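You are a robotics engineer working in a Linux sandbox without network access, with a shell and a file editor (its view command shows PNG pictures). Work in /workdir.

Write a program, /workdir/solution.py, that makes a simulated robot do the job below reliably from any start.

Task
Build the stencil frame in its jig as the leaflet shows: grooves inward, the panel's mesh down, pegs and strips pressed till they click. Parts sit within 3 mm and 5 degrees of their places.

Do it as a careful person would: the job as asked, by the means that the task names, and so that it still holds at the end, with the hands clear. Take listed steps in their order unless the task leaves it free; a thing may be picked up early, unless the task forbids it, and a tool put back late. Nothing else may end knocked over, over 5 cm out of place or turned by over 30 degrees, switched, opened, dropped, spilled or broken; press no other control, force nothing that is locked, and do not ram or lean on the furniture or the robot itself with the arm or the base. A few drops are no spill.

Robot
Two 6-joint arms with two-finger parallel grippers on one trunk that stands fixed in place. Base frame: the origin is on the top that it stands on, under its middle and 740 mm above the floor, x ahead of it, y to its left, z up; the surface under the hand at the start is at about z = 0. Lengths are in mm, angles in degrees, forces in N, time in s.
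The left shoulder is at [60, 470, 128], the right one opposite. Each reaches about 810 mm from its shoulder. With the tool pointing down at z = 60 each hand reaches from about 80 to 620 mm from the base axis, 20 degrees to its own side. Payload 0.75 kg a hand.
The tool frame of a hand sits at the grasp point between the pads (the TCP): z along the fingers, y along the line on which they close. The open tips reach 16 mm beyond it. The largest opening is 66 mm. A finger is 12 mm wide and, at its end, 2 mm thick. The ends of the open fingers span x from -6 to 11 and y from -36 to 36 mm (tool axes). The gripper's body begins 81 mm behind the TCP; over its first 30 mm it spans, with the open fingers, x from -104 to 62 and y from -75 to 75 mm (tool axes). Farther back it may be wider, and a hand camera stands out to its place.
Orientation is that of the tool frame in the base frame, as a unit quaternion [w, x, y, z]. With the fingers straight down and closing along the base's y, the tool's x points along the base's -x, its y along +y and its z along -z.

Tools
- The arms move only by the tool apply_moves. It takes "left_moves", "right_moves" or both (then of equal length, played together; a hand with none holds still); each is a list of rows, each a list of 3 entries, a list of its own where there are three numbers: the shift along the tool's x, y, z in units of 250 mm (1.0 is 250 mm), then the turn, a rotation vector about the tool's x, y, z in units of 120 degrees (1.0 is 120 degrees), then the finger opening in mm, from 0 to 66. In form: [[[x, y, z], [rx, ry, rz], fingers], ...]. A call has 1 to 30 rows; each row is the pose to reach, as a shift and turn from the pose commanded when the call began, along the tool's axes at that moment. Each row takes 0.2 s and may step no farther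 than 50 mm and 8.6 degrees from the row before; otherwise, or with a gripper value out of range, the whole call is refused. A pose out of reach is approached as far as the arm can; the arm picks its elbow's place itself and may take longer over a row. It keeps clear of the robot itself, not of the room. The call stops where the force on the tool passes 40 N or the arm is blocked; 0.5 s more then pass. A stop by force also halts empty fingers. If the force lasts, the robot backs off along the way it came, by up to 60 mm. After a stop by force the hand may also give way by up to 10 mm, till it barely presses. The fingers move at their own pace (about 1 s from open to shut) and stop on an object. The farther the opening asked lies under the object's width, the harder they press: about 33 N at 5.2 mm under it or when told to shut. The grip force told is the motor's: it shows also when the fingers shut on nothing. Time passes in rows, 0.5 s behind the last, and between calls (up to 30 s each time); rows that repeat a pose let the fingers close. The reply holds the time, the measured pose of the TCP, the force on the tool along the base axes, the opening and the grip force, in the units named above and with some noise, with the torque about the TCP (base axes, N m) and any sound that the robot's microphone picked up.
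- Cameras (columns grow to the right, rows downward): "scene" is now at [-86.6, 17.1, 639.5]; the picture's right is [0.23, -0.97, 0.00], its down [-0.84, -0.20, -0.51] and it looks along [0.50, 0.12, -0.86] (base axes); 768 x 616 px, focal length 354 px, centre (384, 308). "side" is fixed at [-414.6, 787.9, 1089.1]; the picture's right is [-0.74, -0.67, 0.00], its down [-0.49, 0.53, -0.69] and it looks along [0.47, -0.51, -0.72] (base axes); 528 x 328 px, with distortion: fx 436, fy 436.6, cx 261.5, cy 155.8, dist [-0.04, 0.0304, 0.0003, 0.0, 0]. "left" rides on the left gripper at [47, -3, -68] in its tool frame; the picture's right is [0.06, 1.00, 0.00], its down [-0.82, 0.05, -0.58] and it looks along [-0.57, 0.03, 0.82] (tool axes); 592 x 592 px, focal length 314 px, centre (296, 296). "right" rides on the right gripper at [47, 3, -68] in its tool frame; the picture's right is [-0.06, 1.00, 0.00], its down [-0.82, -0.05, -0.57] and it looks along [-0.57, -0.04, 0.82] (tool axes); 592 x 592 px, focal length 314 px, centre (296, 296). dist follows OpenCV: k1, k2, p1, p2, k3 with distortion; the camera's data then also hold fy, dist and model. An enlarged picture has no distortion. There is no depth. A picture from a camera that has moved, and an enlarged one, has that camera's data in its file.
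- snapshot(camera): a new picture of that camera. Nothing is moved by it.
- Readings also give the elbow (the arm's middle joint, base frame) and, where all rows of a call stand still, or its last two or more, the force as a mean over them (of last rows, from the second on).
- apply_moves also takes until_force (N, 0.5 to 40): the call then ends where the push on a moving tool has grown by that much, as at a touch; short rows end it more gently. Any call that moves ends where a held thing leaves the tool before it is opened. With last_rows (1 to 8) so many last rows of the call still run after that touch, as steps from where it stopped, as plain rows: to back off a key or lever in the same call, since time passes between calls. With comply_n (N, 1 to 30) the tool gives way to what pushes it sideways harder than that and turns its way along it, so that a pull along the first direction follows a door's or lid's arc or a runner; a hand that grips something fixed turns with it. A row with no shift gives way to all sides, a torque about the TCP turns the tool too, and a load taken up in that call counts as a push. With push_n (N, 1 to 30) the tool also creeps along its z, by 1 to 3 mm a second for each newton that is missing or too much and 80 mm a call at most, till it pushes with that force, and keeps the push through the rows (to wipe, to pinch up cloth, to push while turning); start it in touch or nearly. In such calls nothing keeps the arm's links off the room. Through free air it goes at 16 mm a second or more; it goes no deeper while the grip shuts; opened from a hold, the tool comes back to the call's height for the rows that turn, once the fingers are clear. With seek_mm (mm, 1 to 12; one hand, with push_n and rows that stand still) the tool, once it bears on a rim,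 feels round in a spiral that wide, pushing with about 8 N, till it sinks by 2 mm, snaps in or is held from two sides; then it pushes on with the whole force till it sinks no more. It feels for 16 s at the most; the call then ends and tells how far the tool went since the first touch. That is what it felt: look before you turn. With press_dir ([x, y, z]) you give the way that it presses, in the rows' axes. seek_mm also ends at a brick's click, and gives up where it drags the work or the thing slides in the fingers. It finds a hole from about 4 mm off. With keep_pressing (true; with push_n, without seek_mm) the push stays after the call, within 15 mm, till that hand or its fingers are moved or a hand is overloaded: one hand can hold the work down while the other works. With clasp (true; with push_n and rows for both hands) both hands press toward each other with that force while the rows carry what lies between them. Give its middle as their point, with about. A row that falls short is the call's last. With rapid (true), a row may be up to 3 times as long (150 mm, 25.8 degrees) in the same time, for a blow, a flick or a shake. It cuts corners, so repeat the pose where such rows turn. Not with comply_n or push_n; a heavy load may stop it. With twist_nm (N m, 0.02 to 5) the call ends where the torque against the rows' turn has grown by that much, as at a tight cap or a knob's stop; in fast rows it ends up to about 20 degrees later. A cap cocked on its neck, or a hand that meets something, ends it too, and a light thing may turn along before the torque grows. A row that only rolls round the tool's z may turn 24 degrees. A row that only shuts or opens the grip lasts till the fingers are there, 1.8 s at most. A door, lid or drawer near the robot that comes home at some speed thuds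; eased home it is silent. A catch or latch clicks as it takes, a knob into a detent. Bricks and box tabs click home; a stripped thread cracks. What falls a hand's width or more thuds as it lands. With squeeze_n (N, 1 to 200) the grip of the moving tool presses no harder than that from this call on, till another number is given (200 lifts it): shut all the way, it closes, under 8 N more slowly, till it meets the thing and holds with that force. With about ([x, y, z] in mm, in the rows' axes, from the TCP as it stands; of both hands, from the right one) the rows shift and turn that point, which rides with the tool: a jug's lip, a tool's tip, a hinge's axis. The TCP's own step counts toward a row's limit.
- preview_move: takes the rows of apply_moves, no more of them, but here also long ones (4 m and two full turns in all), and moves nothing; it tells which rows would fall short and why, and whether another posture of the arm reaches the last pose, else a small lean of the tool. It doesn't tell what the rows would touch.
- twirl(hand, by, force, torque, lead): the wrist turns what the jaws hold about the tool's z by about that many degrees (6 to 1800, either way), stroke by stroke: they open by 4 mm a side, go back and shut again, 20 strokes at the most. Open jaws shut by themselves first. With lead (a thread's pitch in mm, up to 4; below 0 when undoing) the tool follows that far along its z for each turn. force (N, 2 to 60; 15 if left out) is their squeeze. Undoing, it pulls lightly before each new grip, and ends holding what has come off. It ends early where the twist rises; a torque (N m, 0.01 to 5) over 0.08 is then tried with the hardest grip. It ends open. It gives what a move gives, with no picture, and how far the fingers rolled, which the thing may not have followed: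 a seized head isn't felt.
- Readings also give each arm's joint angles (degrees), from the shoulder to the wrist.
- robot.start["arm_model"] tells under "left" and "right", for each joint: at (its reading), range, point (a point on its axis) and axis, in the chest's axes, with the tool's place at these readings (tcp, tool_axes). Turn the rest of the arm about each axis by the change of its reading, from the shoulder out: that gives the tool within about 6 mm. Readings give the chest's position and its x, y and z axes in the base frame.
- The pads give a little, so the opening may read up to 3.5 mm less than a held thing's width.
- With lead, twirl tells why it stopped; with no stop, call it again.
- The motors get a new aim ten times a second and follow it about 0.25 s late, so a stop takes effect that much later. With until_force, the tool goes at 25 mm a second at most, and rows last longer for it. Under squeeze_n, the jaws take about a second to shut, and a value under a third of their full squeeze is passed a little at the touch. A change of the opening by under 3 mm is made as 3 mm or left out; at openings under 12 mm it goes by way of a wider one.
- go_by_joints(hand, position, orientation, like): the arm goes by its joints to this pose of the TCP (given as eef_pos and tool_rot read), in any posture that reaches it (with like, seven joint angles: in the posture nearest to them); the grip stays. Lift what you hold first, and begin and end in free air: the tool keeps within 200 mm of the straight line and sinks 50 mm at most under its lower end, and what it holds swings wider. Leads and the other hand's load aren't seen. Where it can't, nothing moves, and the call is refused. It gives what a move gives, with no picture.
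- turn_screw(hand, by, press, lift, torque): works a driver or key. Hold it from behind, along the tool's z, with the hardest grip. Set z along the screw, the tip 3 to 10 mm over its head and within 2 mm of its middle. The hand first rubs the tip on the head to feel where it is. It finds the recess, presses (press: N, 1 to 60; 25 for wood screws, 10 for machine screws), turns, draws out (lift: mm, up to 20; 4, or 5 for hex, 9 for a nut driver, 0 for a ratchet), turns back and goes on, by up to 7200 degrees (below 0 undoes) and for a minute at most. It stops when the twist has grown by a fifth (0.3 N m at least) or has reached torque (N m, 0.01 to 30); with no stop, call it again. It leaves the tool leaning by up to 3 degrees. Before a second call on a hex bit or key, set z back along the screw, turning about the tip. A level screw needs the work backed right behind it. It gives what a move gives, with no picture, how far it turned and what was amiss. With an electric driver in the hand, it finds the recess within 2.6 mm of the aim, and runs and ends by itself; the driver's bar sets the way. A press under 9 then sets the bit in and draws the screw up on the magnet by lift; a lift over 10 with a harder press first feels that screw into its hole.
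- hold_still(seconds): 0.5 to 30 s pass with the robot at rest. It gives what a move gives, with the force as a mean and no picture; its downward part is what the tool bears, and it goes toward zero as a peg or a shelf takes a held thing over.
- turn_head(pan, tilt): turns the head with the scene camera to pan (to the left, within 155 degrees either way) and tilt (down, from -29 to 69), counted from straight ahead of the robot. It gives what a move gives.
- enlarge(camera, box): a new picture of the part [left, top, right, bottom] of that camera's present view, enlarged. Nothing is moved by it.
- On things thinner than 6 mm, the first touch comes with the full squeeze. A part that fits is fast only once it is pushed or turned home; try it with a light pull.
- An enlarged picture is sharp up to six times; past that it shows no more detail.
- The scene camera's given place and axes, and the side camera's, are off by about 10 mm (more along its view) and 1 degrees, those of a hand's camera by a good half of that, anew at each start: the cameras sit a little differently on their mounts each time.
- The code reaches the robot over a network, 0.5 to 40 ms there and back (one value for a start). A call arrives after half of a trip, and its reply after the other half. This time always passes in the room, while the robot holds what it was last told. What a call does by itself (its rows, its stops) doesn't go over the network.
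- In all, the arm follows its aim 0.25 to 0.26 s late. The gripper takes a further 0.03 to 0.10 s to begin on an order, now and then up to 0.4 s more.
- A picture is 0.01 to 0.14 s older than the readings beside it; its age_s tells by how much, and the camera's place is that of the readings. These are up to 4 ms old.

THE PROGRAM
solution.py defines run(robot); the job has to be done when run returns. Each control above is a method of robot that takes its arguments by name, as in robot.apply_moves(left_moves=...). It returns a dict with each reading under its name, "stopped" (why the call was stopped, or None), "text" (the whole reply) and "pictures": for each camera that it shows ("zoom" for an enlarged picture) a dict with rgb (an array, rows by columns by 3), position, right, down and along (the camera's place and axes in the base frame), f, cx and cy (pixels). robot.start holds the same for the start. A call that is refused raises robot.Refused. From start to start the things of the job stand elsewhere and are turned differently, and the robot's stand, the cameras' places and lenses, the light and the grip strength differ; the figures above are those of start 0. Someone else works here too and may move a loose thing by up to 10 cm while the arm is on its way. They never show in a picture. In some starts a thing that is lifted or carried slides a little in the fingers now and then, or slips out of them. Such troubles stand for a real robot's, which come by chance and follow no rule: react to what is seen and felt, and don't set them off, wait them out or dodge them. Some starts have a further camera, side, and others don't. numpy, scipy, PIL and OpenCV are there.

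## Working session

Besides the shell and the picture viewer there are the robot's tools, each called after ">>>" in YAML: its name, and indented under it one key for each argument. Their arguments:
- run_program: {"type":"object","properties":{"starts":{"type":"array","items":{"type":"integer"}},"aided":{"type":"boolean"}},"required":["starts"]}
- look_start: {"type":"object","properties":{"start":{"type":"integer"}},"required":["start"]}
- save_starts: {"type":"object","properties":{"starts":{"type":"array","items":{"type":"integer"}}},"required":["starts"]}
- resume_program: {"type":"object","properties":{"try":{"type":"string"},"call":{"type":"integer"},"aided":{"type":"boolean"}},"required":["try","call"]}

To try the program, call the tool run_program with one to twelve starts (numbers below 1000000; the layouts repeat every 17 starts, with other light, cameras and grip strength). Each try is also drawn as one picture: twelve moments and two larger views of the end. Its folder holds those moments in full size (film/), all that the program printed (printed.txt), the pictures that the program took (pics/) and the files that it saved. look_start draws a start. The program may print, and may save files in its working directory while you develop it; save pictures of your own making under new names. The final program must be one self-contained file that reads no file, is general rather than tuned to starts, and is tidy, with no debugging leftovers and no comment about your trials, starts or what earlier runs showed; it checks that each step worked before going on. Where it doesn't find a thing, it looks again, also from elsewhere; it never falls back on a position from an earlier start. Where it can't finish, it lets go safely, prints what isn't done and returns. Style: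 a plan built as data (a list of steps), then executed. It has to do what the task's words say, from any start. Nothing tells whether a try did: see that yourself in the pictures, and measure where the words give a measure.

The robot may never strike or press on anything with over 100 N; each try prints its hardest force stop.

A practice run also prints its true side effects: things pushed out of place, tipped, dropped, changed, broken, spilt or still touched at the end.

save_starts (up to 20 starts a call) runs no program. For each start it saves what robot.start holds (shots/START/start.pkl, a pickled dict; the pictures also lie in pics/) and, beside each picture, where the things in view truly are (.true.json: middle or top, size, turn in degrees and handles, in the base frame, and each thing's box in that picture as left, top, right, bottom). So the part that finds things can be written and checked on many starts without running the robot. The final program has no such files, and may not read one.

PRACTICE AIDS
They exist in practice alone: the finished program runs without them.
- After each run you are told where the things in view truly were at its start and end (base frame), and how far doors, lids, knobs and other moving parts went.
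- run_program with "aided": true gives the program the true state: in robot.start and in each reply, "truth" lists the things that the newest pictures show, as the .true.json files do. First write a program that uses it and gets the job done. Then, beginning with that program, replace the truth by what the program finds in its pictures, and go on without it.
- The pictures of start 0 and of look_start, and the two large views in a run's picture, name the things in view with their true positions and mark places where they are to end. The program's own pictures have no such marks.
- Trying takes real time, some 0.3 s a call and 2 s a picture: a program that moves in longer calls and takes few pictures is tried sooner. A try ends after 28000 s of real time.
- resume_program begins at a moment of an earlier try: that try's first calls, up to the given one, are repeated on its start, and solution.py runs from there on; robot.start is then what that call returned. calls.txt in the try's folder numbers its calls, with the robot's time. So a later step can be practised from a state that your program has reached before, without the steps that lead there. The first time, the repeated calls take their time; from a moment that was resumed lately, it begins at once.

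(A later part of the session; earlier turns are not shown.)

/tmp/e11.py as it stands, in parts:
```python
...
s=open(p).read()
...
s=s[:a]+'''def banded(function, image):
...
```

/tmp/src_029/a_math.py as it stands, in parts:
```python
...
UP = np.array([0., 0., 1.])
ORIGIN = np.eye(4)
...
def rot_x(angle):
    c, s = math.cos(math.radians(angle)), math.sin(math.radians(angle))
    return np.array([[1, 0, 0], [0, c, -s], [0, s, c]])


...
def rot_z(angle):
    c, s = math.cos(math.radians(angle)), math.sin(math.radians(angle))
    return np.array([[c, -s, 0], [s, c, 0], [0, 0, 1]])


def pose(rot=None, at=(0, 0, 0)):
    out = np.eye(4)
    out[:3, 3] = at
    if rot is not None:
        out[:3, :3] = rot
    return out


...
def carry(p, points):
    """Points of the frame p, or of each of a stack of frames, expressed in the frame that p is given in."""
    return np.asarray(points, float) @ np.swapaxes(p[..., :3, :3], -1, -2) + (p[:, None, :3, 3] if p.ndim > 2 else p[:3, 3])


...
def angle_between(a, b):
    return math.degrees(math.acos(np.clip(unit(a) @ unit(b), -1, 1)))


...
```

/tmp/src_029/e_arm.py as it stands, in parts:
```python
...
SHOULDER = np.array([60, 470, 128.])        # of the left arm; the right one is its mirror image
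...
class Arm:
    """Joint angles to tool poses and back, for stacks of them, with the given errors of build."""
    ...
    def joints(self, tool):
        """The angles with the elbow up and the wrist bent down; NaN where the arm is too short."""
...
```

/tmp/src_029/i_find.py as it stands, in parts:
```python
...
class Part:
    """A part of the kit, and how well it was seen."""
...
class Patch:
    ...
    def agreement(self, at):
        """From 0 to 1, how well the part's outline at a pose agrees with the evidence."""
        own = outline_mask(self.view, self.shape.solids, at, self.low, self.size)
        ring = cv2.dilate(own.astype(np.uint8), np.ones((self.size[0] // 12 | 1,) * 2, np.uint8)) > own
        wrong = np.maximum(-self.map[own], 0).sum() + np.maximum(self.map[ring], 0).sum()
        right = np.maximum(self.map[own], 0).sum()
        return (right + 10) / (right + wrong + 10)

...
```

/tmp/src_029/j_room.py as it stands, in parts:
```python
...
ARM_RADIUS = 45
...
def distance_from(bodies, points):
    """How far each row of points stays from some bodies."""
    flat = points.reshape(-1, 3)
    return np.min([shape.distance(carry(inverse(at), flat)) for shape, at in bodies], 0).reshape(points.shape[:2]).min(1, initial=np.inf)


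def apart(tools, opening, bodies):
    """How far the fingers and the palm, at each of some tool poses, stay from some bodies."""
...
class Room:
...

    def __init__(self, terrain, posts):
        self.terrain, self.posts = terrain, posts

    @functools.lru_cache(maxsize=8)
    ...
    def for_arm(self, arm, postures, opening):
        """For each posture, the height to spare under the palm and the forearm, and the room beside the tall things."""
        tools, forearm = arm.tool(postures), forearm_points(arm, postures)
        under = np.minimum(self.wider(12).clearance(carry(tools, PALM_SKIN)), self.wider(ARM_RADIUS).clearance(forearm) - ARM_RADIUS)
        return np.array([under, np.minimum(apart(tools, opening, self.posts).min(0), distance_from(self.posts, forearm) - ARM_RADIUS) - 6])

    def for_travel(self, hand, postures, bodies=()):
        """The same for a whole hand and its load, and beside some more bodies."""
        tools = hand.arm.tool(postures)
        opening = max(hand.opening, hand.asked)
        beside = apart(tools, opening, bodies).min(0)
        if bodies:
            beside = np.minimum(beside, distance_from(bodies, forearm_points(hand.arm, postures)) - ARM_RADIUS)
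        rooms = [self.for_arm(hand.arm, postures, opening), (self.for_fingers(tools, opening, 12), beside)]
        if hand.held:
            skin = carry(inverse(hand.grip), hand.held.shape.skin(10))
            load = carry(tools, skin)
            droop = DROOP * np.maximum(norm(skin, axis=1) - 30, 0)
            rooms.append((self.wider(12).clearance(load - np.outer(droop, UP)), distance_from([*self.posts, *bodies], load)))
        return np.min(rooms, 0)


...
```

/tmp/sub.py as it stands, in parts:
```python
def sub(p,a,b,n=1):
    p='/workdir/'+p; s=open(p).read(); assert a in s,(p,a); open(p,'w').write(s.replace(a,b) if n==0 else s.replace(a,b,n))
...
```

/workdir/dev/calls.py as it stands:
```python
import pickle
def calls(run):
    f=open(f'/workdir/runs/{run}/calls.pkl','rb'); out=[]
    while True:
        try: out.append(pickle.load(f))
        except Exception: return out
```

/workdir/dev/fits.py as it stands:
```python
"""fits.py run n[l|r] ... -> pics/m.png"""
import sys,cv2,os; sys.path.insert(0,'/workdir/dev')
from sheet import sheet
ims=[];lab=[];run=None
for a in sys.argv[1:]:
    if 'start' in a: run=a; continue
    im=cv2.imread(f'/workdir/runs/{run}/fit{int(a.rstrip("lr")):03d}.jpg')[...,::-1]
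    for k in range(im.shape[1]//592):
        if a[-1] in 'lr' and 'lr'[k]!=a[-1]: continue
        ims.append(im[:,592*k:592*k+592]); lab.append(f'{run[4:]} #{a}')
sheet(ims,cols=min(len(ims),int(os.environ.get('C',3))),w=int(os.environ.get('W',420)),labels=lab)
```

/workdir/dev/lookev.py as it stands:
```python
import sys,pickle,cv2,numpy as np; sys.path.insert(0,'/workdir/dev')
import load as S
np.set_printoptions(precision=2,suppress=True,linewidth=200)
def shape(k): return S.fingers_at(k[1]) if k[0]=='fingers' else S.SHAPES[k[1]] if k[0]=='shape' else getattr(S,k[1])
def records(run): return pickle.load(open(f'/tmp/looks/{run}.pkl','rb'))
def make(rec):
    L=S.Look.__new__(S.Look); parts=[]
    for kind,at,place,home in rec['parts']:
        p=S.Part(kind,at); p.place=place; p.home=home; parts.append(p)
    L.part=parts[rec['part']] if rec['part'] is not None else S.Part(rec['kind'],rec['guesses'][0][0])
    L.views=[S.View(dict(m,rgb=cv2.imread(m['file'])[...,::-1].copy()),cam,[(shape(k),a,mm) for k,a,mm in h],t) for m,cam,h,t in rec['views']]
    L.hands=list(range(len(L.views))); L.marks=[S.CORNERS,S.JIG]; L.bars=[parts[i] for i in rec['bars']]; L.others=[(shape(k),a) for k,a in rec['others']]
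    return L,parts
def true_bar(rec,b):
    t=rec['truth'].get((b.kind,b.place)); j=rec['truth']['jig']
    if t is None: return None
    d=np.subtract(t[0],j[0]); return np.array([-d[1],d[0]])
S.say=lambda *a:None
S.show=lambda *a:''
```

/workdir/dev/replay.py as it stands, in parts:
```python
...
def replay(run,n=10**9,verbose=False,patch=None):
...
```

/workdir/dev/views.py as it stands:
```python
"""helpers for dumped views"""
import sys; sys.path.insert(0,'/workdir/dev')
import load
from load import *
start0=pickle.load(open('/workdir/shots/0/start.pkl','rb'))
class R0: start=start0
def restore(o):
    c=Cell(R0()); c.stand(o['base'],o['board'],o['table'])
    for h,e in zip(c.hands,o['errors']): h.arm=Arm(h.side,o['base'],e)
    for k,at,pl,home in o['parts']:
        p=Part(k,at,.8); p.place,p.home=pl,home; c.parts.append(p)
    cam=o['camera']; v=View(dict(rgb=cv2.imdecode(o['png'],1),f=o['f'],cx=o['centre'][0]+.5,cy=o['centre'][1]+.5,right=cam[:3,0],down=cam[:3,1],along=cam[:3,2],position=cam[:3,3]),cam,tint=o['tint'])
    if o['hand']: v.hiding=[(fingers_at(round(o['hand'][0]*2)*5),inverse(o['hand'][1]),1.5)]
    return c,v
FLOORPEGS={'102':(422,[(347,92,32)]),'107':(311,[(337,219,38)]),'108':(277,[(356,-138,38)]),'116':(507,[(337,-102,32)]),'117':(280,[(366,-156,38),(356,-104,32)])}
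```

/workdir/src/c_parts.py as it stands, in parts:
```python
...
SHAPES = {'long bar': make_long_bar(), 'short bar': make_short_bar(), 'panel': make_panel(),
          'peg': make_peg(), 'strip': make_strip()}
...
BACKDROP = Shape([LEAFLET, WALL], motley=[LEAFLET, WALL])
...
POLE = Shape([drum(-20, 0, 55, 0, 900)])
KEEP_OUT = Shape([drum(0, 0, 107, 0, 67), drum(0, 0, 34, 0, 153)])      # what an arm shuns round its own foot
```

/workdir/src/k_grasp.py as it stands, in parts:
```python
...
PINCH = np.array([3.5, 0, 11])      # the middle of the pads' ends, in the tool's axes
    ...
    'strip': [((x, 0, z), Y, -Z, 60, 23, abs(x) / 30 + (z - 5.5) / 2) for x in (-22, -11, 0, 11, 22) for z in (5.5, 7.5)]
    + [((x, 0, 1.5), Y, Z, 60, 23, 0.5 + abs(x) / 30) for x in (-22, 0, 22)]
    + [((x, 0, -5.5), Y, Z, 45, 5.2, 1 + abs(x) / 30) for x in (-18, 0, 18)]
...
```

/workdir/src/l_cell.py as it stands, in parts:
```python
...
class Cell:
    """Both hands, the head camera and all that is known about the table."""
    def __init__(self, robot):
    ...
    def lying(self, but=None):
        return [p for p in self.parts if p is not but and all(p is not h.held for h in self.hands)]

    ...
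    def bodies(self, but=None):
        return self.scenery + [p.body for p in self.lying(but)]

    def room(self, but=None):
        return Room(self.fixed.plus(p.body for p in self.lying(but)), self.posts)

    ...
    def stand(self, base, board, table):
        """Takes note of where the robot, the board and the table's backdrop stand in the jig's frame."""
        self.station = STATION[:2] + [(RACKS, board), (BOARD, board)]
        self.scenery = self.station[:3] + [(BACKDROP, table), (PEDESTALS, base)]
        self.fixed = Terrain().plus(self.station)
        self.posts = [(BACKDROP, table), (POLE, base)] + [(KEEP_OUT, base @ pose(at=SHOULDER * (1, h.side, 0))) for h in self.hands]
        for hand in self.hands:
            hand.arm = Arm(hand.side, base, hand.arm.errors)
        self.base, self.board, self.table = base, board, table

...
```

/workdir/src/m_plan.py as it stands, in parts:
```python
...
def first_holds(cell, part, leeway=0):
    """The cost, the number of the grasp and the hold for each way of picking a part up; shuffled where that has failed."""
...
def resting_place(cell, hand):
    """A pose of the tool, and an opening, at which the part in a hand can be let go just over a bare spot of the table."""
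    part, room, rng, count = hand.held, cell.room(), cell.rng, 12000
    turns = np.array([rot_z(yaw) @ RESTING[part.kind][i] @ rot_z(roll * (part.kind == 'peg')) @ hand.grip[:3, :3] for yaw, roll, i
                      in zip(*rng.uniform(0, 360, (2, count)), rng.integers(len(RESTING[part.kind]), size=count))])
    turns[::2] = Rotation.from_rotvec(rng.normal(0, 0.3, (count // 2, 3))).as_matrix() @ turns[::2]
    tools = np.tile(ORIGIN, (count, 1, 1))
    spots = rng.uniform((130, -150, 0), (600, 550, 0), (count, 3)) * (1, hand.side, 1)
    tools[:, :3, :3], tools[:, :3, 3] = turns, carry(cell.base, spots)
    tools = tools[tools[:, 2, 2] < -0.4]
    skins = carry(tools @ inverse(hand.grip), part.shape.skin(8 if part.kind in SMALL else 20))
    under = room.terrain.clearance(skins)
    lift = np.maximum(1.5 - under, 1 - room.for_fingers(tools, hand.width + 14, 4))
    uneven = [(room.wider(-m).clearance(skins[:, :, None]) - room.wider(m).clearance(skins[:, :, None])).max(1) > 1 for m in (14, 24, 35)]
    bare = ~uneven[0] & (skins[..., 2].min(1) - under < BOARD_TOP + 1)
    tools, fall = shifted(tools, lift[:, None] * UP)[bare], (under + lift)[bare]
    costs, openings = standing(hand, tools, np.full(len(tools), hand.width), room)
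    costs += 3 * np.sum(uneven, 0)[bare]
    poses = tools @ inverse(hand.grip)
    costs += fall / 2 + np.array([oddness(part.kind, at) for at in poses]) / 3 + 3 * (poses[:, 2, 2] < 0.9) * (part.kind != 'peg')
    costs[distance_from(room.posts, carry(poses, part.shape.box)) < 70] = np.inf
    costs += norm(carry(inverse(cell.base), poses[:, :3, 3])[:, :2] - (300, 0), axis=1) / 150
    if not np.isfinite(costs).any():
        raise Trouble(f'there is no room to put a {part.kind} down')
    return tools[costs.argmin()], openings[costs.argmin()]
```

```bash
cd /workdir && cp -r src /tmp/src_033 && cat > /tmp/e13.py <<'E'
import sys; sys.path.insert(0,'/workdir/dev')
from sub import sub
sub('src/c_parts.py',"      # what an arm shuns round its own foot","      # what an arm shuns round its own foot\nBODY = [(POLE, ORIGIN)] + [(KEEP_OUT, pose(at=(60, y, 0))) for y in (-470, 470)]")
sub('src/j_room.py',"""    def __init__(self, terrain, posts):
        self.terrain, self.posts = terrain, posts
""","""    def __init__(self, terrain, table):
        self.terrain, self.backdrop = terrain, [(BACKDROP, table)]

    def posts(self, arm):
        \"\"\"The tall things, with the robot's body where an arm's calibration has it.\"\"\"
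        return self.backdrop + [(shape, arm.foot @ pose(at=-SHOULDER * (1, arm.side, 1)) @ at) for shape, at in BODY]
""")
sub('src/j_room.py',"""        return np.array([under, np.minimum(apart(tools, opening, self.posts).min(0), distance_from(self.posts, forearm) - ARM_RADIUS) - 6])
""","""        as_read = Arm(arm.side).tool(postures)      # the robot keeps clear of itself by its readings
        beside = [*apart(tools, opening, self.backdrop), *apart(as_read, opening, BODY), distance_from(self.posts(arm), forearm) - ARM_RADIUS]
        return np.array([under, np.min(beside, 0) - 6])
""")
sub('src/j_room.py',"[*self.posts, *bodies]","[*self.posts(hand.arm), *bodies]")
sub('src/l_cell.py',"self.lying(but)), self.posts)","self.lying(but)), self.table)")
sub('src/l_cell.py',"        self.posts = [(BACKDROP, table), (POLE, base)] + [(KEEP_OUT, base @ pose(at=SHOULDER * (1, h.side, 0))) for h in self.hands]\n","")
sub('src/m_plan.py',"room.posts,","room.posts(hand.arm),")
sub('src/k_grasp.py',"""    + [((x, 0, 1.5), Y, Z, 60, 23,""","""    + [((x, 0, 5.5), Y, -Z, 45, 23, 5) for x in (-30, 30)]
    + [((x, 0, 1.5), Y, Z, 60, 23,""")
E
python3 /tmp/e13.py; cat > /tmp/t5.py <<'E'
import sys; sys.path.insert(0,'/workdir/dev')
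import load
from load import *
load.say=lambda *a:None
at,base,board,table,errors,parts=pickle.load(open('/tmp/s159.pkl','rb'))
class R: start=pickle.load(open('/workdir/shots/0/start.pkl','rb'))
cell=Cell(R)
for h,e in zip(cell.hands,errors): h.arm=Arm(h.side,base,e)
cell.stand(base,board,table)
for k,p,pl,ho in parts:
    P=Part(k,p); P.place=pl; P.home=ho; cell.parts.append(P)
part=Part('strip',at); cell.parts.append(part)
t=time.time(); F=sorted(first_holds(cell,part),key=lambda f:f[0]); print(time.time()-t,len(F))
room=cell.room(part)
for c,i,h in F[:8]:
    tool=h.at@h.grip; print(round(c,1),h.hand.name,h.width,h.opening,carry(h.grip,PINCH),angle_between(tool[:3,2],-UP),room.for_arm(h.hand.arm,h.hand.arm.joints(tool[None]),37).ravel())
foot=cell.hands[1].arm.foot[:3,3]*(1,1,0)
for kind,z,tilt in (('strip',8.4,0),('peg',7,105)):
  for r in (125,135,145,155,170):
    row=[]
    for yaw in range(0,180,20):
        part.kind=kind; part.shape=SHAPES[kind]; part.pose=pose(rot_z(yaw)@rot_x(tilt),foot+rot_z(150)@X*r+z*UP)
        row.append(min([f[0] for f in first_holds(cell,part)],default=np.inf))
    print(kind,r,np.round(row))
E
OMP_NUM_THREADS=1 python3 /tmp/t5.py; grep start /tmp/looks.log
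```

```text
0.26432013511657715 146
14.9 right 23.0 37.0 [-22.    0.    7.5] 34.184317024618586 [30.62 14.87]
14.9 right 23.0 37.0 [-22.    0.    7.5] 34.184317024618586 [30.62 14.87]
14.9 right 23.0 37.0 [-22.    0.    5.5] 34.184317024618586 [28.71 14.31]
14.9 right 23.0 37.0 [-22.    0.    5.5] 34.184317024618586 [28.71 14.31]
15.2 right 23.0 37.0 [-22.    0.    7.5] 34.184317024618586 [40.45 14.22]
15.2 right 23.0 37.0 [-22.    0.    7.5] 34.184317024618586 [40.45 14.22]
15.2 right 23.0 37.0 [-22.    0.    5.5] 34.184317024618586 [38.54 13.66]
15.2 right 23.0 37.0 [-22.    0.    5.5] 34.184317024618586 [38.54 13.66]
strip 125 [10. 18. 32. inf inf 20. 12.  7.  8.]
strip 135 [ 6. 11. 16. 32. 29. 13.  7.  4.  4.]
strip 145 [ 3.  6. 10. 15. 13.  7.  4.  4.  3.]
strip 155 [ 2.  4.  6. 11.  9.  3.  4.  3.  2.]
strip 170 [2. 2. 4. 7. 4. 2. 2. 2. 2.]
peg 125 [34. 32. 26. 26. 27. 36. inf inf 34.]
peg 135 [28. 28. 11. 10. 10. 19. 19. 20. 16.]
peg 145 [11. 11.  7.  5.  6.  7. 11. 12. 10.]
peg 155 [7. 6. 4. 3. 3. 4. 9. 7. 6.]
peg 170 [4. 4. 4. 3. 3. 3. 4. 3. 4.]
029_start119 36
029_start120 36
029_start122 47
029_start132 32
```

```bash
cd /workdir && for r in 146 153; do echo == $r; grep -E "TROUBLE|survey|examine|around|pick peg|lying peg" runs/033_start$r/out.txt | sed -E "s/\('(strip|panel|long bar|short bar)', \[[^]]*\], [0-9.]*\)(, )?//g" | cut -c1-190 | head -48; done
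```

```text
== 146
  survey 0 [('peg', [152, -188, 8], 0.76), ('peg', [456, -124, 7], 0.73), ('peg', [404, -61, 18], 0.67), ('peg', [51, -335, 16], 0.66)]
  pick peg [ 456.39 -124.16    7.13] tilt 73.13 cost 6.03 [('right', 18.0, 32.0, 13)]
    lying peg [-0.12  0.12 -0.41 -0.05 -0.42  0.19] 0.78 #28@248
  pick peg [403.58 -60.98  17.82] tilt 91.99 cost 9.77 [('right', 18.0, 25.0, 32)]
    lying peg [ 0.29  0.04 -0.7   0.43 -0.18 -0.68] 0.74 #31@285
  pick peg [ 151.61 -187.65    7.75] tilt 72.01 cost 9.32 [('right', 18.0, 25.0, 18)]
    lying peg [-0.2   0.46 -1.08 -0.7   1.1   0.49] 0.66 #34@321
  pick peg [  51.44 -335.     15.96] tilt 171.41 cost 30.06 [('right', 7.8, 21.8, 37), ('left', 18.0, 30.0, 72)]
    lying peg [ -6.62 -28.16  -3.16 -67.43 -53.01 -91.38] 0.29 #37@358
TROUBLE seat peg 4 there is no way to take a peg 358 [('fit_part', 2633), ('pick_up', 2403), ('plan_pick', 2095)]
  survey 7 [('peg', [51, -335, 16], 0.66)]
  pick peg [  51.45 -334.95   15.85] tilt 171.06 cost 32.25 [('right', 7.8, 21.8, 37), ('left', 18.0, 30.0, 72)]
    lying peg [ -8.   -30.43  -5.51 -80.05 -60.23 -82.24] 0.32 #38@371
TROUBLE seat peg 4 there is no way to take a peg 371 [('fit_part', 2633), ('pick_up', 2403), ('plan_pick', 2095)]
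  survey 7 [('peg', [51, -335, 16], 0.65)]
  pick peg [  51.45 -334.95   15.84] tilt 171.19 cost 34.38 [('right', 7.8, 21.8, 37), ('left', 18.0, 30.0, 72)]
    lying peg [ -7.9  -29.81  -5.75 -78.96 -59.55 -82.88] 0.32 #39@384
TROUBLE seat peg 4 there is no way to take a peg 384 [('fit_part', 2633), ('pick_up', 2403), ('plan_pick', 2095)]
  survey 7 [('peg', [52, -335, 16], 0.73)]
  pick peg [  51.66 -334.94   15.94] tilt 170.27 cost 33.64 [('right', 7.8, 21.8, 50), ('left', 18.0, 30.0, 74)]
    lying peg [  -3.52 -111.49   -0.77    7.95   -5.17    1.42] 0.17 #40@397
  examine peg [  51.66 -334.94   15.94] [0. 0. 0. 0. 0. 0.] [0.0] []
TROUBLE seat peg 4 a peg is no longer where it was 397 [('fit_part', 2633), ('pick_up', 2412)]
  survey 7 [('peg', [51, -335, 16], 0.64)]
  pick peg [  51.39 -334.97   15.96] tilt 171.46 cost 38.82 [('right', 7.8, 21.8, 36), ('left', 18.0, 30.0, 74)]
    lying peg [-0.85 -3.09 -0.   -0.67 -6.33  3.47] 0.01 #41@410
  examine peg [  51.39 -334.97   15.96] [0. 0. 0. 0. 0. 0.] [0.0] []
TROUBLE seat peg 4 a peg is no longer where it was 410 [('fit_part', 2633), ('pick_up', 2412)]
  survey 7 [('peg', [316, -95, 18], 0.54)]
  pick peg [315.58 -94.93  17.89] tilt 81.95 cost 10.58 [('right', 12.0, 26.0, 8), ('left', 18.0, 30.0, 71)]
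    lying peg [-0.31 -0.19  0.83 -5.89 -7.07 -5.85] 0.61 #42@422
  pick peg [315.27 -95.12  18.72] tilt 91.14 cost 8.41 [('right', 7.8, 17.8, 14), ('left', 18.0, 30.0, 56)]
    lying peg [ 0.09  0.4  -1.36 -0.17 -0.27  0.13] 0.72 #43@424
== 153
  survey 0 [('peg', [259, -228, 8], 0.77), ('peg', [369, -75, 26], 0.65), ('peg', [429, -127, 18], 0.64), ('peg', [182, -217, 9], 0.53)]
  pick peg [ 182.25 -217.48    8.94] tilt 91.87 cost 7.16 [('right', 7.8, 21.8, 13), ('left', 18.0, 30.0, 69)]
    lying peg [-0.19  0.07 -0.03  0.09 -0.08  0.46] 0.66 #23@202
  pick peg [368.91 -75.31  26.38] tilt 5.94 cost 2.83 [('right', 18.0, 32.0, 6)]
    lying peg [ 0.58  0.58  0.19 -2.75  5.25  0.01] 0.8 #28@262
TROUBLE seat peg 2 the peg has slipped in the fingers 274 [('fit_part', 2633), ('pick_up', 2428), ('slide', 901), ('follow', 885), ('send', 874)]
  survey 4 [('peg', [259, -228, 8], 0.77), ('peg', [429, -127, 18], 0.64), ('peg', [372, -72, 27], 0.76)]
  pick peg [ 258.66 -228.14    8.18] tilt 91.77 cost 7.3 [('right', 7.8, 21.8, 2), ('left', 18.0, 30.0, 71)]
    lying peg [-2.04 -1.93  1.34 -0.37  0.71 13.26] 0.0 #39@352
  examine peg [ 258.66 -228.14    8.18] [-2.87 -1.35  0.74  1.9  -4.04 -2.86] [0.0, 0.0, 0.0, 0.0] #40@360
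TROUBLE seat peg 2 a peg is no longer where it was 360 [('fit_part', 2633), ('pick_up', 2412)]
  survey 5 [('peg', [429, -127, 18], 0.64), ('peg', [372, -72, 27], 0.76), ('peg', [167, -290, 9], 0.54)]
  pick peg [ 166.86 -290.2     8.77] tilt 91.74 cost 7.08 [('right', 18.0, 32.0, 47)]
    lying peg [-0.17  0.25  0.06 -1.08  0.6   0.04] 0.12 #41@372
  examine peg [ 166.86 -290.2     8.77] [-0.28  0.17  0.13 -0.62 -0.18  0.18] [0.0, 0.36, 0.36, 0.36] #42@380
  pick peg [ 166.58 -290.03    8.9 ] tilt 92.31 cost 7.18 [('right', 18.0, 32.0, 47)]
    lying peg [-0.18 -0.38 -0.12 -0.66  0.5  -0.45] 0.13 #43@383
  examine peg [ 166.58 -290.03    8.9 ] [ 0.12 -0.17  0.06  0.8   0.25 -0.06] [0.0, 0.36, 0.36, 0.36] #44@392
  pick peg [ 166.7  -290.19    8.96] tilt 91.57 cost 6.89 [('right', 18.0, 32.0, 47)]
    lying peg [-0.14 -0.12 -0.23 -1.3   0.63 -0.02] 0.14 #45@395
  examine peg [ 166.7  -290.19    8.96] [ 0.13 -0.17 -0.35 -0.33  0.02 -0.05] [0.0, 0.35, 0.35, 0.35] #46@403
  pick peg [ 166.83 -290.36    8.61] tilt 91.91 cost 7.28 [('right', 18.0, 32.0, 47)]
    lying peg [-0.07  0.11  0.43 -1.04  0.51 -0.12] 0.13 #47@405
  examine peg [ 166.83 -290.36    8.61] [-0.11  0.03  0.1   0.6  -0.62 -0.34] [0.0, 0.34, 0.34, 0.34] #48@414
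TROUBLE seat peg 2 a peg cannot be made out 414 [('fit_part', 2633), ('pick_up', 2420)]
  survey 5 [('peg', [429, -127, 18], 0.64), ('peg', [372, -72, 27], 0.76), ('peg', [167, -290, 9], 0.54)]
  pick peg [ 428.72 -127.46   17.85] tilt 90.71 cost 7.5 [('right', 7.8, 21.8, 1), ('left', 18.0, 30.0, 71)]
    lying peg [-0.14  0.13 -1.33 -0.05 -1.07  0.09] 0.67 #49@425
  pick peg [371.56 -72.45  26.56] tilt 3.52 cost 4.74 [('right', 18.0, 32.0, 12)]
    lying peg [-3.27 -2.82  1.78  1.82  2.67 -0.33] 0.8 #54@478
  pick peg [ 166.72 -290.34    8.72] tilt 91.19 cost 10.68 [('right', 18.0, 32.0, 46)]
    lying peg [-0.   -0.2  -0.05 -1.49  0.69  0.5 ] 0.12 #64@579
  examine peg [ 166.72 -290.34    8.72] [ 0.06  0.21  0.   -0.02  0.28  0.32] [0.0, 0.39, 0.39, 0.39] #65@587
  pick peg [ 166.78 -290.13    8.72] tilt 91.27 cost 9.84 [('right', 18.0, 32.0, 46)]
    lying peg [-0.15 -0.24  0.13 -1.43  0.61  0.15] 0.12 #66@589
  examine peg [ 166.78 -290.13    8.72] [-0.13 -0.1   0.07 -0.55  0.31  0.09] [0.0, 0.39, 0.39, 0.39] #67@597
  pick peg [ 166.65 -290.23    8.79] tilt 91.87 cost 8.85 [('right', 18.0, 32.0, 47)]
    lying peg [-0.03 -0.1   0.06 -1.38  0.64 -0.4 ] 0.12 #68@599
  examine peg [ 166.65 -290.23    8.79] [0.18 0.14 0.19 0.22 0.07 0.25] [0.0, 0.33, 0.33, 0.33] #69@608
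  pick peg [ 166.83 -290.09    8.98] tilt 91.67 cost 9.86 [('right', 18.0, 32.0, 47)]
    lying peg [-0.18 -0.74 -0.09 -1.16  0.55 -0.35] 0.12 #70@610
  examine peg [ 166.83 -290.09    8.98] [-0.04 -0.22 -0.06 -0.54 -0.51 -0.27] [0.0, 0.39, 0.39, 0.39] #71@617
TROUBLE seat peg 4 a peg cannot be made out 617 [('fit_part', 2633), ('pick_up', 2420)]
  survey 7 [('peg', [167, -290, 9], 0.54)]
  pick peg [ 166.79 -290.31    8.92] tilt 92.1 cost 11.58 [('right', 18.0, 32.0, 32)]
    lying peg [-0.17 -0.21 -0.44  0.49  0.32 -0.25] 0.63 #72@628
```

```bash
cd /workdir && C=3 W=560 python3 dev/fits.py 033_start153 41 42 72; sed -n 1,140p src/i_find.py
```

```text
# ---------------------------------------------------------------- finding the parts

KIT = {'long bar': 2, 'short bar': 2, 'peg': 4, 'panel': 1, 'strip': 6}
RESTING = {'long bar': [rot_x(a) for a in (0, 90, 180, 270)],       # the ways in which a part can lie
           'short bar': [rot_x(a) for a in (0, 90, 180, 270)],
           'panel': [np.eye(3)],
           'strip': [rot_x(a) for a in (0, 40, -40, 90, -90, 180)],
           'peg': [rot_y(a) for a in (92, 73, 106, 0, 180)]}
SURE = {'long bar': 0.5, 'short bar': 0.5, 'panel': 0.4, 'strip': 0.3, 'peg': 0.25}     # least score of a true find
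SMALL = ('peg', 'strip')
BARS = ('long bar', 'short bar')
ORDER = list(KIT)
MADE_BY = {'long bar': (), 'short bar': ('long bar',), 'peg': ('short bar',), 'panel': BARS, 'strip': BARS}     # what makes its place


class Part:
    """A part of the kit, and how well it was seen."""

    def __init__(self, kind, at, score=0.0, edges=0):
        self.kind, self.shape, self.pose = kind, SHAPES[kind], at
        self.score, self.edges = score, edges
        self.place = None       # the number of its place in the frame, once it is in it
        self.home = False       # whether it has clicked
        self.tries = 0          # how often it was seated or pressed in vain

    @property
    def body(self):
        return self.shape, self.pose

    def overlaps(self, other):
        skin = self.shape.skin(5)
        if self.kind in SMALL and other.kind not in SMALL:      # the stem may stick in a bar
            skin = skin[skin[:, 2] > 4]
        inside = other.shape.distance(carry(inverse(other.pose) @ self.pose, skin)) < 1
        return inside.mean() > 0.3 or norm(self.pose[:3, 3] - other.pose[:3, 3]) < 9

    def touches(self, other, margin):
        return any(a.shape.distance(carry(inverse(a.pose) @ b.pose, b.shape.skin(5))).min() < margin
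                   for a, b in ((self, other), (other, self)))


def off_place(shape, at, place):
    """How far a shape's corners are at the most from those at a place: sideways and above them."""
    steps = carry(at, shape.box) - carry(place, shape.box)
    return norm(steps[:, :2], axis=1).max(), steps[:, 2].max()


def around(point, bodies, reach):
    return [(shape, at) for shape, at in bodies if shape.distance(carry(inverse(at), [point]))[0] < reach]


def fit_pose(shape, guess, views, bodies, reach, sigma=(10, 10, 10, 8, 8, 15), ground=None):
    """The pose of a shape that fits the views best, and its traces. With a ground, it is brought to rest on that."""
    near = around(guess[:3, 3], bodies, shape.radius + 40)
    backs = [inverse(view.camera) for view in views]
    hiding = [[(s, back @ at, 0.5) for s, at in near] + view.hiding for view, back in zip(views, backs)]
    way = unit(guess[:3, 3] - views[-1].camera[:3, 3])

    def fitted(start, span, slack):
        x, _, traces = solve(lambda x: [(v, shape, b @ nudged(start, x), h) for v, b, h in zip(views, backs, hiding)],
                             sigma, span, prior=lambda x: np.array([x[:3] @ way / slack]))
        return nudged(start, x), traces

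    if ground is None:
        return fitted(guess, reach, math.inf)
    at, traces = fitted(ground.dropped(shape, guess, way, 22 if shape.radius < 50 else 45), reach, 2.0)
    landed = ground.dropped(shape, at, way, 15)
    return fitted(landed, 1.0, 1.0) if norm(landed - at) > 0.8 else (at, traces)


class Patch:
    """The evidence for a small part in a window of a view, less what other things explain or may hide."""

    def __init__(self, view, kind, point, radius, bodies):
        self.view, self.shape = view, SHAPES[kind]
        middle, half = view.pixels(point), radius * view.f / norm(point - view.camera[:3, 3]) * 1.3
        self.low, self.size = (middle - half).astype(int), np.array([int(2 * half)] * 2)
        move = np.c_[np.eye(2), -self.low]
        self.map = cv2.warpAffine(view.evidence(self.shape.colour), move, tuple(self.size.tolist()), flags=cv2.INTER_NEAREST)
        for shape, at in around(point, bodies, radius + 40) + [(s, view.camera @ seen) for s, seen, _ in view.hiding]:
            alike = outline_mask(view, shape.looking_like(self.shape.colour), at, self.low, self.size)
            self.map[cv2.dilate(alike.astype(np.uint8), disc(5)) > 0] = 0
            self.map[outline_mask(view, shape.solids, at, self.low, self.size) & (self.map < 0)] *= 0.3

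    def agreement(self, at):
        """From 0 to 1, how well the part's outline at a pose agrees with the evidence."""
        own = outline_mask(self.view, self.shape.solids, at, self.low, self.size)
        ring = cv2.dilate(own.astype(np.uint8), np.ones((self.size[0] // 12 | 1,) * 2, np.uint8)) > own
        wrong = np.maximum(-self.map[own], 0).sum() + np.maximum(self.map[ring], 0).sum()
        right = np.maximum(self.map[own], 0).sum()
        return (right + 10) / (right + wrong + 10)

    def best_place(self, at):
        """The evidence under the outline where it fits best, and the part's pose there."""
        own = outline_mask(self.view, self.shape.solids, at, self.low, self.size).astype(np.uint8)
        x, y, w, h = cv2.boundingRect(own)
        if w * h == 0:
            return 0, at
        _, value, _, corner = cv2.minMaxLoc(cv2.matchTemplate(self.map, np.float32(own[y:y + h, x:x + w]), cv2.TM_CCORR))
        return value, pose(at[:3, :3], self.view.on_level(self.view.pixels(at[:3, 3]) + corner - (x, y), at[2, 3]))


def oddness(kind, at):
    """Degrees from the nearest way in which the part could lie on a level top."""
    if kind == 'peg':
        return min(abs(angle_between(at[2, :3], UP) - angle_between(lie[2], UP)) for lie in RESTING[kind])
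    return min(angle_between(at[2, :3], lie[2]) for lie in RESTING[kind])


def rated(kind, guess, views, bodies, reach, ground=None, **how):
    """The part that fits the views best near a guess, with a score from 0 to 1."""
    at, traces = fit_pose(SHAPES[kind], guess, views, bodies, reach, ground=ground, **how)
    counts = [t.count for t in traces]
    score = support(traces, 0.4) * min(1, sum(counts) / 35)
    if kind in SMALL and sum(counts):
        patches = [Patch(view, kind, at[:3, 3], SHAPES[kind].radius, bodies) for view, n in zip(views, counts) if n]
        score *= np.average([p.agreement(at) for p in patches], weights=[n for n in counts if n])
    return Part(kind, at, score, sum(t.expected for t in traces))


def or_freely(seen, guess, views, bodies, reach, ground):
    """A part as it was fitted on the ground, unless it fits far better off it: it may stick in a hole or lie on another."""
    freely = rated(seen.kind, guess, views, bodies, reach) if seen.score < 0.7 else seen
    better = freely.score > seen.score + 0.12 and ground.grown(-18).clearance(carry(freely.pose, freely.shape.corners)) > -4
    return freely if better else seen


def long_axis(points):
    """Middle, direction in degrees, length and width of the narrowest box round some points on a level."""
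    middle, (a, b), angle = cv2.minAreaRect(points[:, :2].astype(np.float32))
    return np.r_[middle, points[0, 2]], angle + (0 if a > b else 90), max(a, b), min(a, b)


def outline_guesses(view, kind, point, bodies):
    """For each way of lying, the poses near a point at which a small part's outline covers its colour best."""
    shape = SHAPES[kind]
    patch = Patch(view, kind, point, 1.6 * shape.radius, bodies)
    guesses, yaws = [], range(0, 360, 15) if kind == 'peg' else range(0, 180, 6)
    for lie in RESTING[kind]:
        tried = [patch.best_place(pose(rot_z(yaw) @ lie, point)) for yaw in (yaws if kind != 'peg' or abs(lie[2, 2]) < 0.9 else [0])]
```

View /workdir/pics/m.png

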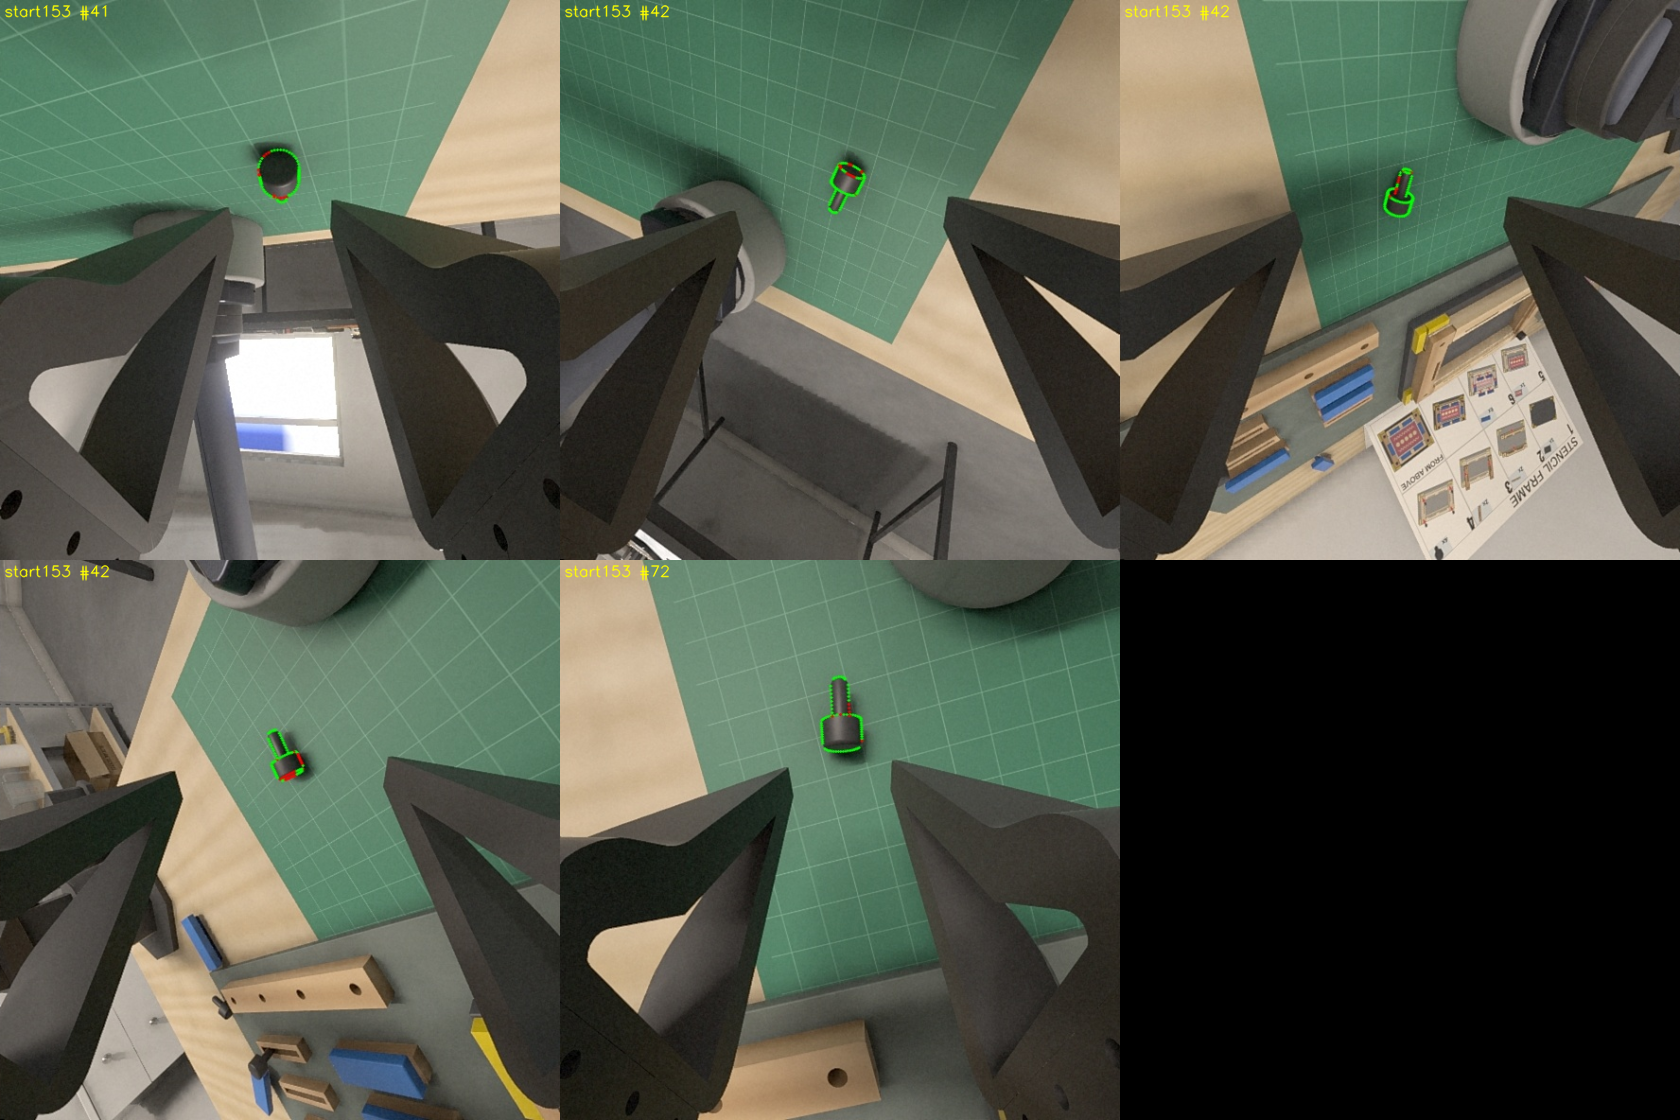

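```bash
cd /workdir && cat > /tmp/t6.py <<'E'
import sys; sys.path.insert(0,'/workdir/dev')
from replay import replay
import numpy as np, pickle, cv2
np.set_printoptions(precision=2,suppress=True,linewidth=200)
V=[]
def patch(G):
    old=G['Hand'].picture
    def picture(s,*a):
        v=old(s,*a)
        if s.robot.n>370: V.append(v)
        return v
    G['Hand'].picture=picture
G,F=replay('033_start153',381,patch=patch)
cell=F['run']['cell']; part=F['pick_up']['part']; tiles=[]
print([h.tint for h in cell.hands])
for v in V:
    P=G['Patch'](v,'peg',part.pose[:3,3],part.shape.radius,cell.bodies(part))
    x,y=P.low; w=P.size[0]; own=G['outline_mask'](v,part.shape.solids,part.pose,P.low,P.size)
    im=v.image[y:y+w,x:x+w]; px=im[own]; px=px[np.argsort(px[:,1])]
    print(P.agreement(part.pose),[px[int(len(px)*f):int(len(px)*f)+20].mean(0) for f in (.1,.3,.5,.8)],np.median(im[~own],0))
    a=cv2.resize(np.clip(im*2,0,255).astype(np.uint8),(380,380),interpolation=0)[...,::-1]; b=cv2.resize(((P.map+1)*127).astype(np.uint8),(380,380),interpolation=0)
    tiles.append(np.vstack([a,np.dstack([b]*3)]))
cv2.imwrite('pics/m.png',np.hstack(tiles))
E
OMP_NUM_THREADS=1 timeout 560 python3 /tmp/t6.py 2>&1 | tail -5 | sed 's/array//g; s/, dtype=float32//g'
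```

```text
[([1.04, 1.  , 0.97]), ([1.06, 1.  , 0.96])]
0.17051533 [([ 7.92, 13.52,  9.13]), ([11.41, 17.63, 12.86]), ([14.02, 19.77, 15.26]), ([52.89, 56.78, 53.61])] [ 64.09 109.64  84.6 ]
0.46515867 [([13.77, 19.07, 14.72]), ([26.03, 30.18, 27.21]), ([35.47, 38.57, 35.88]), ([52.8 , 61.1 , 55.49])] [54.11 94.74 72.54]
0.5943942 [([11.25, 14.34, 12.06]), ([17.28, 19.92, 17.4 ]), ([24.12, 27.2 , 24.1 ]), ([30.54, 35.76, 31.51])] [33.53 70.65 51.84]
0.56247187 [([ 9.75, 15.72, 11.61]), ([18.47, 23.13, 20.03]), ([31.36, 34.87, 31.9 ]), ([61.07, 67.29, 62.13])] [ 71.89 110.52  88.45]
```

View /workdir/pics/m.png

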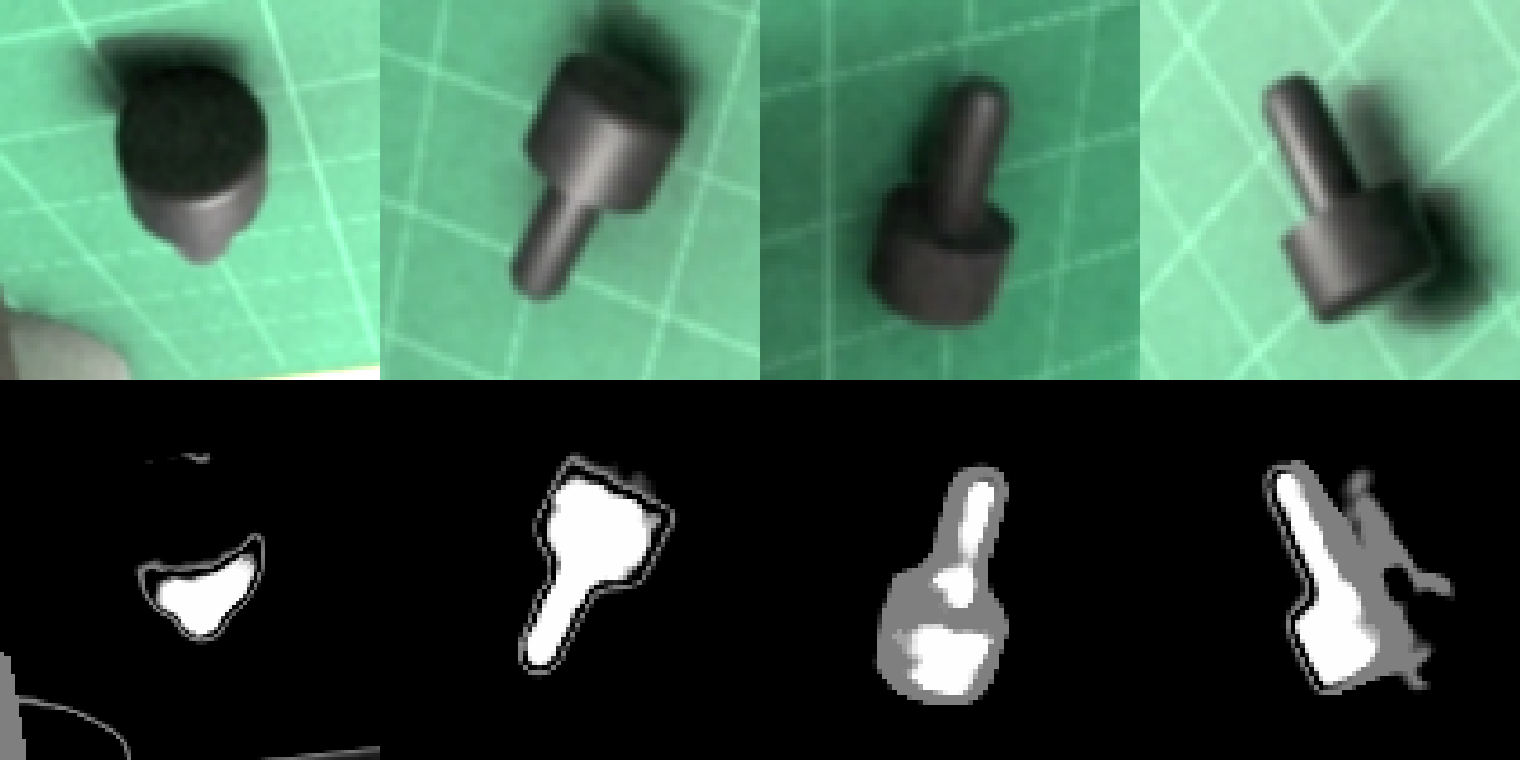

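```bash
cd /workdir && cat > /tmp/t7.py <<'E'
import sys; sys.path.insert(0,'/workdir/dev')
from lookev import *
import glob,os
for f in sorted(glob.glob('/tmp/looks/*.pkl')):
    R=pickle.load(open(f,'rb')); L=[];M=[]
    for rec in R:
        for m,cam,h,t in rec['views']:
            rgb=cv2.GaussianBlur(cv2.imread(m['file'])[...,::-1]/np.float32(t),(0,0),1.3)[::4,::4]+2
            g=rgb[...,1]; un=np.hypot(rgb[...,0]/g-.92,rgb[...,2]/g-.905); b=g[un<.03]; c=b[b>50]
            L.append(np.median(b) if len(b)>300 else 95); M.append(np.median(c) if len(c)>300 else 95)
    print(os.path.basename(f),np.percentile(L,[0,10,25,50,75,100]).round(),np.percentile(M,[0,10,25,50,75,100]).round())
E
OMP_NUM_THREADS=1 python3 /tmp/t7.py; cat dev/t_lying.py | head -40; cat dev/t_survey.py | head -40
```

```text
029_start119.pkl [ 51.  61.  67.  78.  86. 104.] [ 56.  62.  69.  80.  88. 106.]
029_start120.pkl [ 71.  85.  93. 103. 117. 147.] [ 71.  85.  93. 103. 117. 148.]
029_start122.pkl [ 67.  81.  91. 102. 111. 135.] [ 67.  82.  92. 102. 111. 135.]
029_start132.pkl [ 45.  68.  72.  79.  87. 118.] [ 59.  70.  75.  80.  87. 118.]
029_start140.pkl [ 48.  53.  65.  73.  83. 112.] [ 56.  61.  66.  74.  84. 114.]
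029_start141.pkl [ 68.  75.  81.  99. 118. 153.] [ 68.  77.  83. 100. 118. 153.]
033_start156.pkl [ 56.  68.  83.  91. 107. 129.] [ 62.  72.  83.  91. 107. 129.]
"""t_lying.py [RUN...]: the present made_out on dumped close looks, against what the run made of them."""
import sys; sys.path.insert(0,'/workdir/dev')
from views import *
import load; load._G['say']=lambda *a:None
for f in sorted(glob.glob('/tmp/views/lying_*.pkl')):
    if sys.argv[1:] and not any(a in f for a in sys.argv[1:]): continue
    O=pickle.load(open(f,'rb')); t0=time.time(); same=0
    for o in O:
        c,v=restore(o); c.overview=restore(dict(o,hand=None,**o['head']))[1]; part=c.parts[o['index']]
        seen=made_out(c,part,v); ok=seen.score>=SURE[part.kind]
        at=min(seen.pose@alike(part.kind),key=lambda at:norm(gap(at,o['result'] if o['result'] is not None else part.pose)[3:]))
        d=lambda a,b:(round(norm(a[:3,3]-b[:3,3]),1),round(angle_between(a[:3,2],b[:3,2])))
        if o['result'] is None and not ok or o['result'] is not None and ok and d(at,o['result'])[0]<1.5 and d(at,o['result'])[1]<8: same+=1; continue
        print(' ',o['n'],part.kind,'prior',part.pose[:3,3].round().tolist(),round(angle_between(part.pose[:3,2],UP)),'old',None if o['result'] is None else (o['result'][:3,3].round().tolist(),round(angle_between(o['result'][:3,2],UP))),'new',at[:3,3].round().tolist(),round(angle_between(at[:3,2],UP)),round(seen.score,2))
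    print(f[-16:-4],same,'of',len(O),'same',round(time.time()-t0),'s',flush=True)
import sys; sys.path.insert(0,'/workdir/dev')
from load import *
ST=pickle.load(open('/workdir/dev/station.pkl','rb'))
kinds=sys.argv[1].split(',') if sys.argv[1]!='all' else ['long bar','short bar','panel','strip','peg']
ims=[];lab=[];err={}
for s in map(int,sys.argv[2:]) if sys.argv[2:] else range(17):
    p=stitched(scene_tiles(s)); base,cam=ST[s]; v=View(p,cam); cam=fit_camera(v,STATION,[],1.5)[0]; v=View(p,cam,tint=colour_cast([v])); B=true_base(s)
    scenery=[(x,ORIGIN) for x in (CORNERS,RACKS,JIG,BACKDROP)]+[(PEDESTALS,base)]
    known=[]; T=[]
    for ks in (['long bar','short bar','panel'],['strip'],['peg']):
        t0=time.time(); known+=search(v,[k for k in ks if k in kinds],known,Terrain().plus(STATION+[p.body for p in known if p.kind not in SMALL]).grown(-3),scenery); T.append(round(time.time()-t0,1))
    for k in kinds:
        f=[p for p in known if p.kind==k]; used=[]
        for t in truth(s):
            if KIND.get(t['name'])!=k: continue
            c=carry(B,t['centre']); m=min(f,key=lambda p:norm(p.pose[:3,3]-c),default=None)
            d=m.pose[:3,3]-c if m else np.ones(3)*99; tilt=angle_between(m.pose[:3,2],UP) if m else 0
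            bad=norm(d)>6 or abs(tilt-t['tilt'])>12
            if norm(d)<30: used.append(m)
            if not bad: err.setdefault(k,[]).append(np.r_[d,tilt-t['tilt'],m.score])
            else:
                print('  ',s,k,c.round(),t['tilt'],'err',d.round(1),round(tilt),m and round(m.score,2))
                q=v.pixels(c).astype(int); r=int(SHAPES[k].radius*v.scale*1.3)+20
                tr=fit_pose(m.shape,m.pose,[v],[],.3,sigma=[.01]*6)[1] if m else None
                im=draw(tr) if tr else v.rgb
                ims.append(np.pad(im,((r,r),(r,r),(0,0)))[max(q[1],0):max(q[1],0)+2*r,q[0]:q[0]+2*r]); lab.append(f'{s} {k} {t["tilt"]}')
        for m in f:
            if m not in used: print('  ',s,k,'FALSE',m.pose[:3,3].round(),round(m.score,2))
    print(s,T,end='; ')
print()
for k,e in err.items(): e=np.array(e); print(k,len(e),'mean',e.mean(0),'sd',e.std(0),'min score',np.sort(e[:,4])[:3])
if ims: sheet(ims[:24],cols=6,w=260,labels=lab)
```

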